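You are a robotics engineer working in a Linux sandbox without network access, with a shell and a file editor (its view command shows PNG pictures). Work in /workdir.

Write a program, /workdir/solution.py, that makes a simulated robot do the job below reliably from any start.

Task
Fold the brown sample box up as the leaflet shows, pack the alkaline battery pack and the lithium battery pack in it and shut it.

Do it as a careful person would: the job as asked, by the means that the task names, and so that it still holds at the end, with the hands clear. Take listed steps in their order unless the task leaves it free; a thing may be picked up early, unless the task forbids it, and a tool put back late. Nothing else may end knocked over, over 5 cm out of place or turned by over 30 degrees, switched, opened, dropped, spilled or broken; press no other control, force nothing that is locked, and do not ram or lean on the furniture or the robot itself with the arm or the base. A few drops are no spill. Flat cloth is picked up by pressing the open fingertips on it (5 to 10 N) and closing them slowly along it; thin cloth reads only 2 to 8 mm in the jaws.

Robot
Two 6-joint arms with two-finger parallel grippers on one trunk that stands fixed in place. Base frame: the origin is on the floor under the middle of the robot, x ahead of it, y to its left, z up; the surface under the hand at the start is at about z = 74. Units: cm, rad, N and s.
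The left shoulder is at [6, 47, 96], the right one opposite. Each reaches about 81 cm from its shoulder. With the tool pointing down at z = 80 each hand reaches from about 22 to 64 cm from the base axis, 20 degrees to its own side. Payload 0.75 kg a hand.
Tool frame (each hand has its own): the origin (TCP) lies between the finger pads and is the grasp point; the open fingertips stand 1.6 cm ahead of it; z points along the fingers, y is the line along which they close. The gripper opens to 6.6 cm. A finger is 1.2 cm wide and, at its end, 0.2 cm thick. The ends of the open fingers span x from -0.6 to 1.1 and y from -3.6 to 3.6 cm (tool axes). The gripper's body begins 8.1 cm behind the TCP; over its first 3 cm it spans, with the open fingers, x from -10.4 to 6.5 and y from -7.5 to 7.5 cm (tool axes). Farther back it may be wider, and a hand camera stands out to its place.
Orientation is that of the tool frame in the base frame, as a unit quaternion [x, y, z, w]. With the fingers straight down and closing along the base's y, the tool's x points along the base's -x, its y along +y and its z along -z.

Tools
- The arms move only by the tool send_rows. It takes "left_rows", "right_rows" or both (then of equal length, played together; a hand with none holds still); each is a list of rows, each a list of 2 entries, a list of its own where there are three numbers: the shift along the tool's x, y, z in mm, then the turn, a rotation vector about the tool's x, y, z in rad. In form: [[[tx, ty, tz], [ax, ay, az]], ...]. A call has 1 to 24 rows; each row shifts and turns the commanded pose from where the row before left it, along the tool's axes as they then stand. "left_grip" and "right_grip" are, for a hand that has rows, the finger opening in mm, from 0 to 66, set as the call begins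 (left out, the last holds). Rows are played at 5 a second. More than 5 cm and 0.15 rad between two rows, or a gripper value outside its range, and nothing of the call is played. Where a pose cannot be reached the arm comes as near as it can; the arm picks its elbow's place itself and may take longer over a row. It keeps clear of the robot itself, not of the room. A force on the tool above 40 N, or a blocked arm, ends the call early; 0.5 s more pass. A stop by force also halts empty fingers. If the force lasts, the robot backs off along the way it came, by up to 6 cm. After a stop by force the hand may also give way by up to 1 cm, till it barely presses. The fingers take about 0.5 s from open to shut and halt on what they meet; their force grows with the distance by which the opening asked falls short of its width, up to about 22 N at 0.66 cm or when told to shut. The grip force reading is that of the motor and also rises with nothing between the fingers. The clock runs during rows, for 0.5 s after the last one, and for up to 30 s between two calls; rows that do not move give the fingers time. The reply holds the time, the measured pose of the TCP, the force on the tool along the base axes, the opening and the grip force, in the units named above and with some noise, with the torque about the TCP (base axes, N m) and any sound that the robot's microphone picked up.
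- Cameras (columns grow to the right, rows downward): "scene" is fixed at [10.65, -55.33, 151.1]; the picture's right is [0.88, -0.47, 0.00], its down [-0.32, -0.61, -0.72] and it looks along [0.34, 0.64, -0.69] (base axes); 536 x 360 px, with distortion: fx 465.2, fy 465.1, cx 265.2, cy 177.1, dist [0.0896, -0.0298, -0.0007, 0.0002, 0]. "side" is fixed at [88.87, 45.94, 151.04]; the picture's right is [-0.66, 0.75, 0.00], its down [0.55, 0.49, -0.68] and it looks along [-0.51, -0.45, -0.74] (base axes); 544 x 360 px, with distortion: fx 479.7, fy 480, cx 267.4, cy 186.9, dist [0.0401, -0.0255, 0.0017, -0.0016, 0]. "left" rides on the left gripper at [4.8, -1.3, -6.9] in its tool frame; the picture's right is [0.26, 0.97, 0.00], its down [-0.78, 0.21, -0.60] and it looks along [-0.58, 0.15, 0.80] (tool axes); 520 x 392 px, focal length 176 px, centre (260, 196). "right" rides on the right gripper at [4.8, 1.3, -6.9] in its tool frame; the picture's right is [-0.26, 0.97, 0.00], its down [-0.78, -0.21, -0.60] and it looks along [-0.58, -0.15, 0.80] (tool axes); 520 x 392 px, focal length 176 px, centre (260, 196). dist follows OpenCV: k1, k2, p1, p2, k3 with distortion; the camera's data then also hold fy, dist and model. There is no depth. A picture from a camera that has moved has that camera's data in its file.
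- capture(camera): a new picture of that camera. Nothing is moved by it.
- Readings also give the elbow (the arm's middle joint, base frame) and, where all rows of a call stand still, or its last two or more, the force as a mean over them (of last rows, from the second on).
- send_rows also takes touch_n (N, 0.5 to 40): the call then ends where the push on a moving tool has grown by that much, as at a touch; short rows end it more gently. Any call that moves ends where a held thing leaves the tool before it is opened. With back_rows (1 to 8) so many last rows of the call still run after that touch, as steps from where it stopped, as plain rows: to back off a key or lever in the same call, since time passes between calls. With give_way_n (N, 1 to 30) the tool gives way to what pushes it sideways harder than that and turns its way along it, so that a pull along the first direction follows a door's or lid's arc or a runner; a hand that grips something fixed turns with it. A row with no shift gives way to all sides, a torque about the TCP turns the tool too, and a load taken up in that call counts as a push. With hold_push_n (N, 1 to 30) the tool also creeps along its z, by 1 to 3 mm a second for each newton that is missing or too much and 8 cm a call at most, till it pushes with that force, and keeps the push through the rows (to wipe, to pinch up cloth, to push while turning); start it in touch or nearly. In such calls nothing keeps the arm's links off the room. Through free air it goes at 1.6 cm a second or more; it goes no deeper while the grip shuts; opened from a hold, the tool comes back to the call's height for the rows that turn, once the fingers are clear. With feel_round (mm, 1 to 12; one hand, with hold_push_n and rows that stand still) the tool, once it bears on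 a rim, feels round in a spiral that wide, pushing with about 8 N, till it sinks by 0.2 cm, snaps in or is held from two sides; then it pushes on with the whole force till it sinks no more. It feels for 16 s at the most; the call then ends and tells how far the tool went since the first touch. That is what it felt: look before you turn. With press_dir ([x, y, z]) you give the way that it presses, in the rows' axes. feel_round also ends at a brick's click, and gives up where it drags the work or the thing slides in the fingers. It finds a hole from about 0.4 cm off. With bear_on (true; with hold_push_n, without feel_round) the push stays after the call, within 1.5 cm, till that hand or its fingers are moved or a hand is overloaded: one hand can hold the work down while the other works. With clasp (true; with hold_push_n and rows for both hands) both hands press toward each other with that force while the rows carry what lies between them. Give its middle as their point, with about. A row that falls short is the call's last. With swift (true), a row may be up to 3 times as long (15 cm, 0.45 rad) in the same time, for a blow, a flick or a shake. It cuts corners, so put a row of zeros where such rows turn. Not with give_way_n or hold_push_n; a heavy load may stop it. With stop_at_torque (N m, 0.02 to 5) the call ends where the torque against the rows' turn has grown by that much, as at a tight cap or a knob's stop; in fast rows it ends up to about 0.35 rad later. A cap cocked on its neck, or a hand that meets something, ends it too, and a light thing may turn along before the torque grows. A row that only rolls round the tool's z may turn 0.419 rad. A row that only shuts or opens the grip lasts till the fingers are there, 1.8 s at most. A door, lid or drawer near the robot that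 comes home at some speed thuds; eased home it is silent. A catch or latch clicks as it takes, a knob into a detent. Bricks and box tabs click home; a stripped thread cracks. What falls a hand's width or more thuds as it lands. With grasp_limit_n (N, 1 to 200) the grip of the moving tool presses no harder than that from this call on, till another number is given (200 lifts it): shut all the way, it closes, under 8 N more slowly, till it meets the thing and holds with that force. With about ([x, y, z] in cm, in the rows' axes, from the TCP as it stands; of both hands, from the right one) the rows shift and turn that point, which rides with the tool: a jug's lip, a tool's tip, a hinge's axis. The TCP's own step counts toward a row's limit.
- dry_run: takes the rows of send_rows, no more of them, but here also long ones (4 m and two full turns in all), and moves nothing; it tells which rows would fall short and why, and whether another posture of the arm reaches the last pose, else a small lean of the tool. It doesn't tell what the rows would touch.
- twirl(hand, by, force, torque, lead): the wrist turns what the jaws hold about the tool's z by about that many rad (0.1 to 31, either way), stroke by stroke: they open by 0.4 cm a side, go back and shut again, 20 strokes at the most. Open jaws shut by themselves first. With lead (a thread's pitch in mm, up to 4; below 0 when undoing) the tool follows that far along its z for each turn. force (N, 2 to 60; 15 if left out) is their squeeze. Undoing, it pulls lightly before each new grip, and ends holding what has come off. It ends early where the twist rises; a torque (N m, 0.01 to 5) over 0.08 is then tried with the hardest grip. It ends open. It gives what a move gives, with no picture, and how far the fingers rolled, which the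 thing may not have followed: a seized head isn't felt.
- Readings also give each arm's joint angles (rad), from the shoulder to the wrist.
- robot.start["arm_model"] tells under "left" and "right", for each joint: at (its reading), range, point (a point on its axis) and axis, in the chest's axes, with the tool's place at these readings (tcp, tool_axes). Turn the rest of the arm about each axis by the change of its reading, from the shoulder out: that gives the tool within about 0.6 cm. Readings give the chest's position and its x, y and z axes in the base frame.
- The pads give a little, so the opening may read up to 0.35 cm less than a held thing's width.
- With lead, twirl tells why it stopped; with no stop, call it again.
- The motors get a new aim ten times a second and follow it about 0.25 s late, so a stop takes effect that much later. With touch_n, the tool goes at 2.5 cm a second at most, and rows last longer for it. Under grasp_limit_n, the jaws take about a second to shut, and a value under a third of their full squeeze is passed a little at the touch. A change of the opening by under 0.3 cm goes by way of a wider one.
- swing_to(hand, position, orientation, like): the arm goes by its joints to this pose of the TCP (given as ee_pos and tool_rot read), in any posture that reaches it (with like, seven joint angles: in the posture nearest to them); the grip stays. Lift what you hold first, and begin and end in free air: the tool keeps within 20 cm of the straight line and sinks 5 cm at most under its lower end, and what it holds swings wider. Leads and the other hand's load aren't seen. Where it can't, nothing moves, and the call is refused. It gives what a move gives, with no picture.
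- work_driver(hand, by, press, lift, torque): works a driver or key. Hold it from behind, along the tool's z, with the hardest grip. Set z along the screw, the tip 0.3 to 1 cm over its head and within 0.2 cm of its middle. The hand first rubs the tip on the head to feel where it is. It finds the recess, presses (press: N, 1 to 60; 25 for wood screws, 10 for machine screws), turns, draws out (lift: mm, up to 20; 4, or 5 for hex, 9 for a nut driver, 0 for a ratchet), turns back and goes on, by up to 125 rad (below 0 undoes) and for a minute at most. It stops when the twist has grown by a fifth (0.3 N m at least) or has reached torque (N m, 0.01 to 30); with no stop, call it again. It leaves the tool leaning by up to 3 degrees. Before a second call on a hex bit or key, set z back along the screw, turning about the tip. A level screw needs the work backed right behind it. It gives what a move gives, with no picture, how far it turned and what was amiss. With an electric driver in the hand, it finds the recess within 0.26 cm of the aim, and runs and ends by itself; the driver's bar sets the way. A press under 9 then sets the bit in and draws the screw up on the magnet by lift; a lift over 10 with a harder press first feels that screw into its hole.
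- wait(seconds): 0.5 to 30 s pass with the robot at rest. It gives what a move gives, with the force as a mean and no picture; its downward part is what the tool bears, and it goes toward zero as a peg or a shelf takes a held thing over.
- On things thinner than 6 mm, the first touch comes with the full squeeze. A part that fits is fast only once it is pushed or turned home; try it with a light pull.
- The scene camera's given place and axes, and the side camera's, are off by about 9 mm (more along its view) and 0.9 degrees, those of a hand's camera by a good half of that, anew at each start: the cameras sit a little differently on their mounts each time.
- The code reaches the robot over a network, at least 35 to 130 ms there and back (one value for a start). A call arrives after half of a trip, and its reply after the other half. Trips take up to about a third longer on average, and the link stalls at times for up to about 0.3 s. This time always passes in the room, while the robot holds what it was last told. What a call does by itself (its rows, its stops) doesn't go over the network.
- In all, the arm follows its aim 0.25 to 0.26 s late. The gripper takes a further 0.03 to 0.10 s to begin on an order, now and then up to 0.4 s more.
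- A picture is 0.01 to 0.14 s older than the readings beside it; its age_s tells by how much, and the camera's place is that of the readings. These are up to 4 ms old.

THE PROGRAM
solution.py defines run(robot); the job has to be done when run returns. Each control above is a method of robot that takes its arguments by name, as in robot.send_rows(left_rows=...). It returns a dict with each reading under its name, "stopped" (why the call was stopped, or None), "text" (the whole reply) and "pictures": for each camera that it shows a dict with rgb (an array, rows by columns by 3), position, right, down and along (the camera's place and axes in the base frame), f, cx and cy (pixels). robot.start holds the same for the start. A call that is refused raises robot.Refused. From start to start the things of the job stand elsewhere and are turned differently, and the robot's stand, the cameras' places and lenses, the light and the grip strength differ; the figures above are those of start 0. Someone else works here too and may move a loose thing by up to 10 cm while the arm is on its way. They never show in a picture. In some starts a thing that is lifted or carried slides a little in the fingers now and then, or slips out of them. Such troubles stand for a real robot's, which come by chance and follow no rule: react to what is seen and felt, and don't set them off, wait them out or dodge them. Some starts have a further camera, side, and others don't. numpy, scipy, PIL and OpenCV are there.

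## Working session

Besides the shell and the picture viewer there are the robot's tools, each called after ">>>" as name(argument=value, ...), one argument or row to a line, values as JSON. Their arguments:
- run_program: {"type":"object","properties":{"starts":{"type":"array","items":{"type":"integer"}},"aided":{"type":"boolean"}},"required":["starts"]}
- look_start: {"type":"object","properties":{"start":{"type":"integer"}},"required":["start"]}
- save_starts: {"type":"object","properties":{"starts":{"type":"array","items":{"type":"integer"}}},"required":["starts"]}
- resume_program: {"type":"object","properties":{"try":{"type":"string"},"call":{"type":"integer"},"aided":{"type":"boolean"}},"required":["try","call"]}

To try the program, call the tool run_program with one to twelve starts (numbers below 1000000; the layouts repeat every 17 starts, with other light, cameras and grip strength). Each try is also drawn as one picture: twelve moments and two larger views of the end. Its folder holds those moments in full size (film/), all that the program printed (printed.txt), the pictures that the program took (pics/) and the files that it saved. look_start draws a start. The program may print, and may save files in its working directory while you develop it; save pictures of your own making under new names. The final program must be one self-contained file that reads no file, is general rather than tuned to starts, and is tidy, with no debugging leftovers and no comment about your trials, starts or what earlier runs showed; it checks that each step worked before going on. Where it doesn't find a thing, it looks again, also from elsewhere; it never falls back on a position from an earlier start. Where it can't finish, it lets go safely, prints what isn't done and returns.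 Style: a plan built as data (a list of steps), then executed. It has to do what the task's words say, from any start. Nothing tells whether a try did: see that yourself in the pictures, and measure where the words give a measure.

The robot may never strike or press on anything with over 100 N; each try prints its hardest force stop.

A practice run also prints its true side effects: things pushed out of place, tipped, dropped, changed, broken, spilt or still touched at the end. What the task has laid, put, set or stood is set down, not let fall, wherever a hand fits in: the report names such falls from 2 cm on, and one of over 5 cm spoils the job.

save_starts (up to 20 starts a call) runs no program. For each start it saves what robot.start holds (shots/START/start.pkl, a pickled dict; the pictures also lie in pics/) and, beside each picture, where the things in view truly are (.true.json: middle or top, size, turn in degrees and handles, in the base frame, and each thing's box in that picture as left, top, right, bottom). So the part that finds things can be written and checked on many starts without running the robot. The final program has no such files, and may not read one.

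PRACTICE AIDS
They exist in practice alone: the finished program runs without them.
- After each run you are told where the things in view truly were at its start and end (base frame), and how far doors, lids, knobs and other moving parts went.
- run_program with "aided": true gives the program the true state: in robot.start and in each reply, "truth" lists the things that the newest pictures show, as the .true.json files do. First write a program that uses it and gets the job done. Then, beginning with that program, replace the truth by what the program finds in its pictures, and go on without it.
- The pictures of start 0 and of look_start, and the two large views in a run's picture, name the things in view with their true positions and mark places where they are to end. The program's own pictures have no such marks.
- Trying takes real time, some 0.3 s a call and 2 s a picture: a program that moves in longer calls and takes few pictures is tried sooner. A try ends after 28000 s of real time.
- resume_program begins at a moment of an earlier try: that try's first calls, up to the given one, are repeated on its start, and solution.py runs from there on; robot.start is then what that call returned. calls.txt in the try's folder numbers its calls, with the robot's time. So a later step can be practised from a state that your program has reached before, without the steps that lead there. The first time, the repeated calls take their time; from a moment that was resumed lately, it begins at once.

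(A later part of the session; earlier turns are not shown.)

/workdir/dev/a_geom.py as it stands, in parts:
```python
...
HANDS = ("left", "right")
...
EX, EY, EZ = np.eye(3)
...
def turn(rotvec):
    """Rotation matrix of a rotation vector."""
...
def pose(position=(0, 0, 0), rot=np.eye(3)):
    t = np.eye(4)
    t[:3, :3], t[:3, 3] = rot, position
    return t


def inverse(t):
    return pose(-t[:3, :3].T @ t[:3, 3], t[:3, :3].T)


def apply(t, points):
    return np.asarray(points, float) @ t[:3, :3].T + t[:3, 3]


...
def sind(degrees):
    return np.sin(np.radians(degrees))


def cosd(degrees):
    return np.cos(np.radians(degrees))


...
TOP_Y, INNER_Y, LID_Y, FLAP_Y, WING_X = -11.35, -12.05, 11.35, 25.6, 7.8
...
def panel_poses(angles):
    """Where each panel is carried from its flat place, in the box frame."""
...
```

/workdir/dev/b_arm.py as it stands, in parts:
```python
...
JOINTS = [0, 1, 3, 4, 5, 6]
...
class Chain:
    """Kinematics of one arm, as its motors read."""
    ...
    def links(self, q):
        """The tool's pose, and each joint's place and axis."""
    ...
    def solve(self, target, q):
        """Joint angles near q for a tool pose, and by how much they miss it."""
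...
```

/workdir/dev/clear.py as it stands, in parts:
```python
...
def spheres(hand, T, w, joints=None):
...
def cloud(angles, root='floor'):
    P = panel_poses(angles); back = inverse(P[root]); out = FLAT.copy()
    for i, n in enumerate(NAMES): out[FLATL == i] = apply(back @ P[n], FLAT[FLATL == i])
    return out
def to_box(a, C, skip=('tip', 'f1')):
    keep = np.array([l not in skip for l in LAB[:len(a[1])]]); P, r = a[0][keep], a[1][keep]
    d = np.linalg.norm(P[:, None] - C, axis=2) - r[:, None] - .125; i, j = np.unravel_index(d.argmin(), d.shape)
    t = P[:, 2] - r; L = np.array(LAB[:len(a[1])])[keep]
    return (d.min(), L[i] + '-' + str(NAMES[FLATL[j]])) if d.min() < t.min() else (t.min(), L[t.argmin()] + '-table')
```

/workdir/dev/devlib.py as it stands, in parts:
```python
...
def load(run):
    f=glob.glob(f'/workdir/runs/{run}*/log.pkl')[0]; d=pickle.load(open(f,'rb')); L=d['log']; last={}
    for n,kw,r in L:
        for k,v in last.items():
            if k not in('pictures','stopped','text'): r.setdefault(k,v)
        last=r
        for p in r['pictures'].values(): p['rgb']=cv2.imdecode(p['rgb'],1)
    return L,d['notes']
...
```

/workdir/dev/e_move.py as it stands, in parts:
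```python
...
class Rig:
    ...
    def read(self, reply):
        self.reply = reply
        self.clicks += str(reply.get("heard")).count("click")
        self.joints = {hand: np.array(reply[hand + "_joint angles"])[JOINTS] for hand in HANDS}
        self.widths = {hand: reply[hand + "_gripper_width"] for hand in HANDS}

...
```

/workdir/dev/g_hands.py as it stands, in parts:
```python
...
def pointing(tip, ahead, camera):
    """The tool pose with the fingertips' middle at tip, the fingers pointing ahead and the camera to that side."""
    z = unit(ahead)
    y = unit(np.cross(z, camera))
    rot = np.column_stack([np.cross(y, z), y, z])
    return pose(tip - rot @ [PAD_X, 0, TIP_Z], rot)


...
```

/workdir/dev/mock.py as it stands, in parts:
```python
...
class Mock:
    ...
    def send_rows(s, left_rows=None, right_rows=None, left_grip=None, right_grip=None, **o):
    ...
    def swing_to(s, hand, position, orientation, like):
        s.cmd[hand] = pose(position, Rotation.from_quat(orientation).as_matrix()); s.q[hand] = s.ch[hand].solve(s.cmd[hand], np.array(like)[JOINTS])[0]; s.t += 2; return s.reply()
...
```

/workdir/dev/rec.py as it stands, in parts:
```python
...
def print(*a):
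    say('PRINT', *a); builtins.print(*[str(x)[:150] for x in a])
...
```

```bash
cd /workdir/dev; python3 - <<'E'
from devlib import *
for s in (25,28,22):
    d=pickle.load(open(glob.glob(f'/workdir/runs/050_start{s}/log.pkl')[0],'rb')); L=d['log']; k=0
    for i,(n,kw,r) in enumerate(L):
        t=r.get('text','')
        if ('out of reach' in t or (r.get('stopped') and 'left the tool' not in r['stopped'])) and i>60:
            k+=1
            if k>3: break
            l=[x for x in t.split('\n') if 'reach' in x or 'stopped' in x]
            print(s,i,len(kw.get('left_rows',kw.get('right_rows',[]))),l[0][:330 if k==1 else 100]); print('    ',*[f"{h[0]} {np.array(r[h+'_ee_pos']).round(1)} F{np.array(r[h+'_ft_force']).round(0)} q{np.degrees(np.array(r[h+'_joint angles'])[JOINTS]).round().astype(int)}" for h in HANDS])
E
```

```text
25 64 13 stopped in row 12 (right hand): the force on the tool passed its limit at 40 N (the readings are from after the stop); the commanded pose is now the measured one
     l [38.1  6.3 76.6] F[-9. 12.  3.] q[51 47 74  2 58  0] r [ 39.5 -23.3  75.8] F[ 3.  2. -1.] q[ 36  33 105  -3  44  -3]
25 456 2 right hand out of reach, approached as far as the arm can: row 2 (row 2: the arm can't take that pos
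     l [38.1  3.4 76.1] F[-5.  6. 21.] q[ 48  43  88  31  33 117] r [ 44.3 -14.4  84.8] F[ 8.  7. -6.] q[ 42  22 115 -51   5 -45]
25 470 8 stopped in row 8 (left hand): the force on the tool passed its limit at 45 N (the readings are from 
     l [38.2  3.6 76.1] F[2. 1. 6.] q[ 47  42  90  32  31 118] r [ 39.3 -17.2  96. ] F[-3. -2. -1.] q[ 34  11  98  20  60 109]
28 406 2 right hand out of reach, approached as far as the arm can: row 1 (row 1: the arm can't take that pose from this posture; short by 0.4 cm and 0.035 rad)
     l [36.2  1.4 75.3] F[ 2. -3. 24.] q[ 51  46  83  24  37 127] r [ 42.4 -15.8  85. ] F[11. 10. -7.] q[ 42  18 119 -45   4 -50]
28 427 15 stopped in row 3 (left hand): the force on the tool passed its limit at 40 N (the readings are from 
     l [36.5  1.5 75.3] F[ 7. -8.  2.] q[ 51  46  83  24  37 129] r [ 46.2 -16.7  86. ] F[-4. -1.  1.] q[ 24  31  92  45  54 -90]
28 447 20 right hand out of reach, approached as far as the arm can: row 20 (row 20: the arm can't take that p
     l [37.   0.4 75.3] F[-3.  2. 15.] q[ 51  48  79  23  39 130] r [ 43.3 -16.8  85.3] F[11.  7. -4.] q[ 39  18 120 -22   2 -74]
22 95 10 left hand out of reach, approached as far as the arm can: row 10 (row 10: the arm would meet the robot's body; short by 0.4 cm and 0.017 rad)
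     l [25.6 -2.2 75.9] F[ 3. -8. 15.] q[ 64  41  93  25  27 134] r [ 35.4 -18.3  85.5] F[-2. -1.  2.] q[ 34  15 116  34  40  97]
22 108 9 left hand out of reach, approached as far as the arm can: row 1 (row 1: the arm would meet the robot
     l [24.4  0.5 76.9] F[-1.  6.  8.] q[ 63  37  97  24  32 132] r [ 39.6 -16.9  96.5] F[-5. -3. -1.] q[ 33  11  98  24  58 111]
22 120 10 left hand out of reach, approached as far as the arm can: row 7 (row 7: the arm would meet the robot
     l [25.1 -1.3 76. ] F[-4.  8.  8.] q[ 64  39  96  28  26 128] r [ 39.7 -17.4  96. ] F[1. 1. 3.] q[ 32  11  99  25  58 111]
```

```bash
cd /workdir/dev; cat clear.py | head -50; grep -h "STEP 1[78] .*attempt 0" ../runs/050*/log.txt | sed -E 's/ [se][+-]+:[0-9]+//g' | cut -c1-140
```

```text
from devlib import *
def spheres(hand, T, w, joints=None):
    s = 1 if hand == 'right' else -1
    S = []
    for k in (1, -1):
        S += [(0.25, k*(w/2+.1), 1.2, .5), (0.2, k*(w/2+.55), -.3, 1.0), (0, k*(w/2+1), -2.5, 1.6), (0, k*(w/2+1.4), -5, 2.2)]
    S += [(0, y, -10, 2.6) for y in (-5.2, -2.6, 0, 2.6, 5.2)] + [(-5, 0, -11, 2.6), (-8.1, 0, -10, 2.6), (4.6, 1.3*s, -8.7, 2.5), (0, 0, -13.5, 3.5), (0, 0, -17, 3.3), (0,0,-20.5,3.2)]
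    S = np.array(S); P = apply(T, S[:, :3]); r = S[:, 3]
    if joints is not None:
        f = np.linspace(joints[4], joints[2], 7)[1:]; P = np.vstack([P, f]); r = np.r_[r, [3.2]*6]
    return P, r
LAB = ['tip','f1','f2','f3']*2 + ['rail']*5 + ['br1','br2','cam','body','body','wrist'] + ['arm']*6
def between(a, b):
    d = np.linalg.norm(a[0][:, None] - b[0], axis=2) - a[1][:, None] - b[1]
    i, j = np.unravel_index(d.argmin(), d.shape); return d.min(), LAB[i] + '-' + LAB[j]
gy, gx = np.nonzero(LABELS[::10, ::10] >= 0); FLAT = np.c_[gx/2-14, gy/2-18, gx*0+.125]; FLATL = LABELS[::10, ::10][gy, gx]
def cloud(angles, root='floor'):
    P = panel_poses(angles); back = inverse(P[root]); out = FLAT.copy()
    for i, n in enumerate(NAMES): out[FLATL == i] = apply(back @ P[n], FLAT[FLATL == i])
    return out
def to_box(a, C, skip=('tip', 'f1')):
    keep = np.array([l not in skip for l in LAB[:len(a[1])]]); P, r = a[0][keep], a[1][keep]
    d = np.linalg.norm(P[:, None] - C, axis=2) - r[:, None] - .125; i, j = np.unravel_index(d.argmin(), d.shape)
    t = P[:, 2] - r; L = np.array(LAB[:len(a[1])])[keep]
    return (d.min(), L[i] + '-' + str(NAMES[FLATL[j]])) if d.min() < t.min() else (t.min(), L[t.argmin()] + '-table')
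STEP 17 fold the near wing in attempt 0 #390 t812 37.6 2.7 177 | F:89 T:92 I:87 B:27 L:10
STEP 18 fold the far wing in attempt 0 #407 t849 37.6 2.6 177 | F:89 T:92 I:87 B:26 L:10 w+:89
STEP 17 fold the near wing in attempt 0 #429 t890 37.5 3.8 -179 | F:89 T:91 I:88 B:33
STEP 18 fold the far wing in attempt 0 #447 t929 40.1 3.9 -178 | F:89 T:91 I:88 B:38 w+:87
STEP 17 fold the near wing in attempt 0 #381 t770 37.0 2.6 -179 | F:89 T:93 I:86 B:31 L:4
STEP 18 fold the far wing in attempt 0 #398 t806 37.1 2.7 -179 | F:89 T:93 I:86 B:36 w+:89
STEP 17 fold the near wing in attempt 0 #442 t906 37.6 1.5 178 | F:89 T:92 I:87 B:29 L:6
STEP 18 fold the far wing in attempt 0 #459 t942 37.3 1.5 179 | F:89 T:92 I:87 B:29 L:6 P:-4 w+:89
```

```bash
cd /workdir/dev; cat > tw.py <<'E'
from mock import *
st=pickle.load(open('/workdir/shots/0/start.pkl','rb')); ch=Chain(st,'right')
def scan(s,bx,by,s0,s1,a1=140,sl=42):
    B=pose((bx,by,74),turn(np.pi*EZ)); sg=s; q=None; W=[];Lm=[];C=[];R=[]
    for a in list(np.arange(0,165,15))+[168]:
        slope=np.interp(a,(60,a1),(s0,s1)); ang={'back':slope-5,'lid':5,('wing',sg):a,('side',1):90,('side',-1):90,'front':90,'top':90,'inner':90,**{('ear',i,j):90 for i in(1,-1) for j in (1,-1)}}
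        pl=panel_poses(ang)['lid']; along,inner=pl[:3,1],pl[:3,2]; ray=cosd(a)*sg*EX+sind(a)*inner; slant=np.interp(a,(60,140),(14,sl)); ahead=-cosd(slant)*along-sind(slant)*ray
        T=pointing(apply(pl,(sg*WING_X,23,.125))+2.1*ray+.6*ahead,ahead,s*ray); TT=B@T
        if q is None:
            h=np.arctan2(*(TT[:2,3]-ch.points[0,:2])[::-1]); roll=(h-np.arctan2(*-TT[1::-1,0])+np.pi)%(2*np.pi)-np.pi; sgn=ch.axes[0,2]; q=np.array([sgn*h,.3,1.2,0,1.4,sgn*np.clip(roll,-2.6,2.6)])
        q,m=ch.solve(TT,q); _,P,_=ch.links(q); W.append(np.degrees(abs(q[4]))); Lm.append(np.degrees(np.minimum(q-ch.low,ch.high-q).min()) if m<.3 else -1)
        C.append(to_box(spheres('right',T,0.3,apply(inverse(B),P)),cloud(ang),('tip','f1','f2')))
    c=min(C); return 'w%.0f l%.0f c%.1f%s'%(min(W),min(Lm),c[0],c[1][:9])
for s in (-1,1):
  for s0,s1 in ((38,38),(38,25),(30,20),(30,15),(38,15),(30,10)):
    print(s,s0,s1,*[scan(s,bx,by,s0,s1).ljust(24) for bx,by in (((36.8,0),(36.8,4),(39,4)) if s<0 else ((39.3,0),(41,4)))])
E
python3 tw.py
```

```text
-1 38 38 w8 l29 c-2.0f3-flap      w9 l5 c-2.0f3-flap       w7 l-1 c-2.0f3-flap     
-1 38 25 w13 l-1 c-2.0f3-flap     w9 l-1 c-2.0f3-flap      w9 l-1 c-2.0f3-flap     
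-1 30 20 w22 l-1 c-2.0f3-flap     w18 l-1 c-2.0f3-flap     w17 l-1 c-2.0f3-flap    
-1 30 15 w28 l-1 c-2.0f3-flap     w24 l-1 c-2.0f3-flap     w25 l-1 c-2.0f3-flap    
-1 38 15 w26 l-1 c-2.0f3-flap     w22 l-1 c-2.0f3-flap     w24 l-1 c-2.0f3-flap    
-1 30 10 w32 l-1 c-2.0f3-flap     w29 l-1 c-2.0f3-flap     w29 l-1 c-2.0f3-flap    
1 38 38 w27 l26 c-2.0f3-flap     w24 l20 c-2.0f3-flap    
1 38 25 w27 l27 c-2.0f3-flap     w24 l23 c-2.0f3-flap    
1 30 20 w34 l24 c-2.0f3-flap     w32 l20 c-2.0f3-flap    
1 30 15 w35 l20 c-2.0f3-flap     w33 l17 c-2.0f3-flap    
1 38 15 w27 l20 c-2.0f3-flap     w24 l17 c-2.0f3-flap    
1 30 10 w37 l16 c-2.0f3-flap     w34 l13 c-2.0f3-flap    
```

```bash
cd /workdir/dev; python3 - <<'E'
import re
s=open('tw.py').read()
s=s.replace("c=min(C); return 'w%.0f l%.0f c%.1f%s'%(min(W),min(Lm),c[0],c[1][:9])","return 'w%.0f l%.0f r%.0f %s'%(min(W),min(Lm),min(R),np.degrees(q[3:]).round().astype(int))").replace("C.append(to_box(spheres('right',T,0.3,apply(inverse(B),P)),cloud(ang),('tip','f1','f2')))","R.append(60.6-np.linalg.norm(P[4]-P[1]))")
s=s.replace("((38,38),(38,25),(30,20),(30,15),(38,15),(30,10))","((38,38),(30,20),(30,45),(30,50),(30,55),(30,60),(38,65))").replace("ljust(24)","ljust(30)").replace("(60,a1)","(15,a1)").replace("a1=140","a1=110")
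open('tw.py','w').write(s+"print(np.degrees(ch.low).round(),np.degrees(ch.high).round())\n")
E
python3 tw.py
```

```text
-1 38 38 w8 l29 r13 [  -1  -30 -110]    w9 l5 r12 [-170   27   64]     w7 l-1 r10 [-172   25   66]   
-1 30 20 w23 l-1 r14 [ 161   61 -172]   w19 l-1 r13 [ 168   57 -172]   w19 l-1 r11 [ 165   54 -172]  
-1 30 45 w11 l14 r14 [-161   19   49]   w15 l24 r13 [-145   18   37]   w14 l20 r11 [-149   16   38]  
-1 30 50 w15 l25 r14 [-134   15   21]   w16 l24 r12 [-115   16    6]   w14 l20 r11 [-115   14    3]  
-1 30 55 w16 l25 r13 [-101   16  -13]   w18 l24 r11 [-87  18 -24]      w17 l20 r9 [-84  17 -29]      
-1 30 60 w20 l25 r11 [-77  20 -38]      w24 l24 r9 [-70  24 -43]       w22 l20 r7 [-67  22 -49]      
-1 38 65 w26 l29 r9 [-65  26 -52]       w30 l28 r6 [-60  30 -56]       w29 l24 r5 [-57  29 -60]      
1 38 38 w27 l26 r16 [ 45  85 149]      w24 l20 r13 [ 47  86 155]     
1 30 20 w39 l24 r17 [ 53  87 124]      w37 l20 r14 [ 56  87 130]     
1 30 45 w28 l16 r15 [ 42  86 159]      w26 l10 r11 [ 44  87 165]     
1 30 50 w27 l8 r13 [ 39  87 167]       w25 l3 r10 [ 41  89 172]      
1 30 55 w25 l-1 r12 [ 37  89 172]      w24 l-1 r8 [ 38  92 172]      
1 30 60 w25 l-1 r10 [ 34  91 172]      w22 l-1 r6 [ 36  95 172]      
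1 38 65 w20 l-1 r8 [ 32  95 172]       w20 l-1 r4 [ 34  99 172]      
[-175. -104.    2. -175. -105. -175.] [175.  70. 178. 175. 126. 175.]
```

```bash
cd /workdir; cat > solution.py <<'E'
import numpy as np
def run(robot):
    def say(r): print(np.round(r['left_ee_pos'],1), [l[:160] for l in r['text'].split('\n') if 'reach' in l or 'command' in l], r['stopped'])
    z=[0,0,0]
    say(robot.swing_to(hand='left',position=[34,20,78],orientation=[0,1,0,0]))
    for k in range(5): say(robot.send_rows(left_rows=[[[20,0,0],z]]*2))
    say(robot.send_rows(left_rows=[[z,z]]*2))
    say(robot.send_rows(left_rows=[[[-20,0,0],z]]*2))
    say(robot.send_rows(left_rows=[[[-20,0,0],z]]*2))
E
```

```text
(no output)
```

>>> run_program(
  starts=[0],
  aided=true,
)

```text
start 0: the program ran to its end; ended at 9 s after 9 calls; force stops 0; side effects: none; picture: runs/051_start0/film.png
truly, at the start (base frame, cm): brown sample box middle [48.7, -0.5, 74.1], turned -163.0 degrees; alkaline battery pack middle [38.2, 23.4, 74.9], turned -89.0 degrees; brown sample box inside top [48.7, -0.7, 74.3], turned -163.0 degrees; lithium battery pack middle [55.3, 24.2, 74.9], turned -143.0 degrees; brown sample box right side middle [39.1, -3.4, 74.1], turned to 0.0 degrees (shut 90.0, open 0.0); brown sample box right back ear middle [41.9, -12.5, 74.1], turned to 0.0 degrees (shut 90.0, open 0.0); brown sample box right front ear middle [36.3, 5.8, 74.1], turned to 0.0 degrees (shut 90.0, open 0.0); brown sample box inner wall middle [44.7, 12.7, 74.1], turned to 0.0 degrees (shut 90.0, open 0.0); yellow t-shirt middle [66.5, 47.0, 75.1], its own corners (two of the hem, then the upper outer ends) [[78.5, 49.4, 75.3], [78.3, 42.8, 74.9], [69.7, 40.0, 74.9], [69.8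, 54.2, 75.1]], the middle of its top edge [79.0, 47.2, 74.8], 27% lying open; brown sample box right lid wing middle [45.4, -21.1, 74.1], turned to 0.0 degrees (shut 90.0, open 0.0); brown sample box back wall middle [51.4, -9.6, 74.1], turned to -0.0 degrees (shut 90.0, open 0.0); brown sample box wall top middle [45.3, 10.7, 74.1], turned to 0.0 degrees (shut 90.0, open 0.0); brown sample box left front ear middle [55.5, 11.6, 74.1], turned to 0.0 degrees (shut 90.0, open 0.0); brown sample box front wall middle [45.9, 8.6, 74.1], turned to -0.0 degrees (shut 90.0, open 0.0); brown sample box lid middle [54.1, -18.3, 74.1], turned to -0.0 degrees (shut 90.0, open 0.0); brown sample box left side middle [58.3, 2.4, 74.1], turned to 0.0 degrees (shut 90.0, open 0.0)
truly, at the end (base frame, cm): brown sample box middle [48.7, -0.5, 74.1], turned -163.0 degrees; alkaline battery pack middle [38.2, 23.4, 74.9], turned -89.0 degrees; brown sample box inside top [48.7, -0.7, 74.3], turned -163.0 degrees; lithium battery pack middle [55.3, 24.2, 74.9], turned -143.0 degrees; brown sample box right front ear middle [36.3, 5.8, 74.1], turned to 0.0 degrees (shut 90.0, open 0.0); brown sample box inner wall middle [44.7, 12.7, 74.1], turned to 0.0 degrees (shut 90.0, open 0.0); brown sample box wall top middle [45.3, 10.7, 74.1], turned to 0.0 degrees (shut 90.0, open 0.0); brown sample box front wall middle [45.9, 8.6, 74.1], turned to -0.0 degrees (shut 90.0, open 0.0); brown sample box right side middle [39.1, -3.4, 74.1], turned to 0.0 degrees (shut 90.0, open 0.0); brown sample box left front ear middle [55.5, 11.6, 74.1], turned to 0.0 degrees (shut 90.0, open 0.0); brown sample box right back ear middle [41.9, -12.5, 74.1], turned to 0.0 degrees (shut 90.0, open 0.0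); brown sample box right lid wing middle [45.4, -21.1, 74.1], turned to 0.0 degrees (shut 90.0, open 0.0); brown sample box back wall middle [51.4, -9.6, 74.1], turned to -0.0 degrees (shut 90.0, open 0.0); brown sample box left side middle [58.3, 2.4, 74.1], turned to 0.0 degrees (shut 90.0, open 0.0); brown sample box lid middle [54.1, -18.3, 74.1], turned to -0.0 degrees (shut 90.0, open 0.0); brown sample box left back ear middle [61.0, -6.7, 74.1], turned to 0.0 degrees (shut 90.0, open 0.0)
truly, parts that move: brown sample box right side turns from 90 (shut) to 0 (open) degrees: 0 at the start, 0 to 0 on the way, 0 at the end; brown sample box right back ear turns from 90 (shut) to 0 (open) degrees: 0 at the start, 0 to 0 on the way, 0 at the end; brown sample box right front ear turns from 90 (shut) to 0 (open) degrees: 0 at the start, 0 to 0 on the way, 0 at the end; brown sample box inner wall turns from 90 (shut) to 0 (open) degrees: 0 at the start, 0 to 0 on the way, 0 at the end; brown sample box right lid wing turns from 90 (shut) to 0 (open) degrees: 0 at the start, 0 to 0 on the way, 0 at the end; brown sample box back wall turns from 90 (shut) to 0 (open) degrees: -0 at the start, -0 to -0 on the way, -0 at the end; brown sample box wall top turns from 90 (shut) to 0 (open) degrees: 0 at the start, 0 to 0 on the way, 0 at the end; brown sample box left front ear turns from 90 (shut) to 0 (open) degrees: 0 at the start, 0 to 0 on the way, 0 at the end
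[34.1 20.1 78.1] [] None
[29.8 20.4 76.7] [] None
[25.8 20.5 76.9] [] None
[21.8 20.6 77. ] [] None
[21.  20.7 77. ] ["left hand out of reach, approached as far as the arm can: row 1 (row 1: the arm would meet the robot's body; short by 0.8 cm and 0.0 rad)"] None
[20.9 20.7 77. ] ["left hand out of reach, approached as far as the arm can: row 1 (row 1: the arm would meet the robot's body; short by 2.0 cm and 0.0 rad)"] None
[20.9 20.7 77. ] [] None
[24.3 20.5 77.8] [] None
[28.2 20.4 77.7] [] None
```

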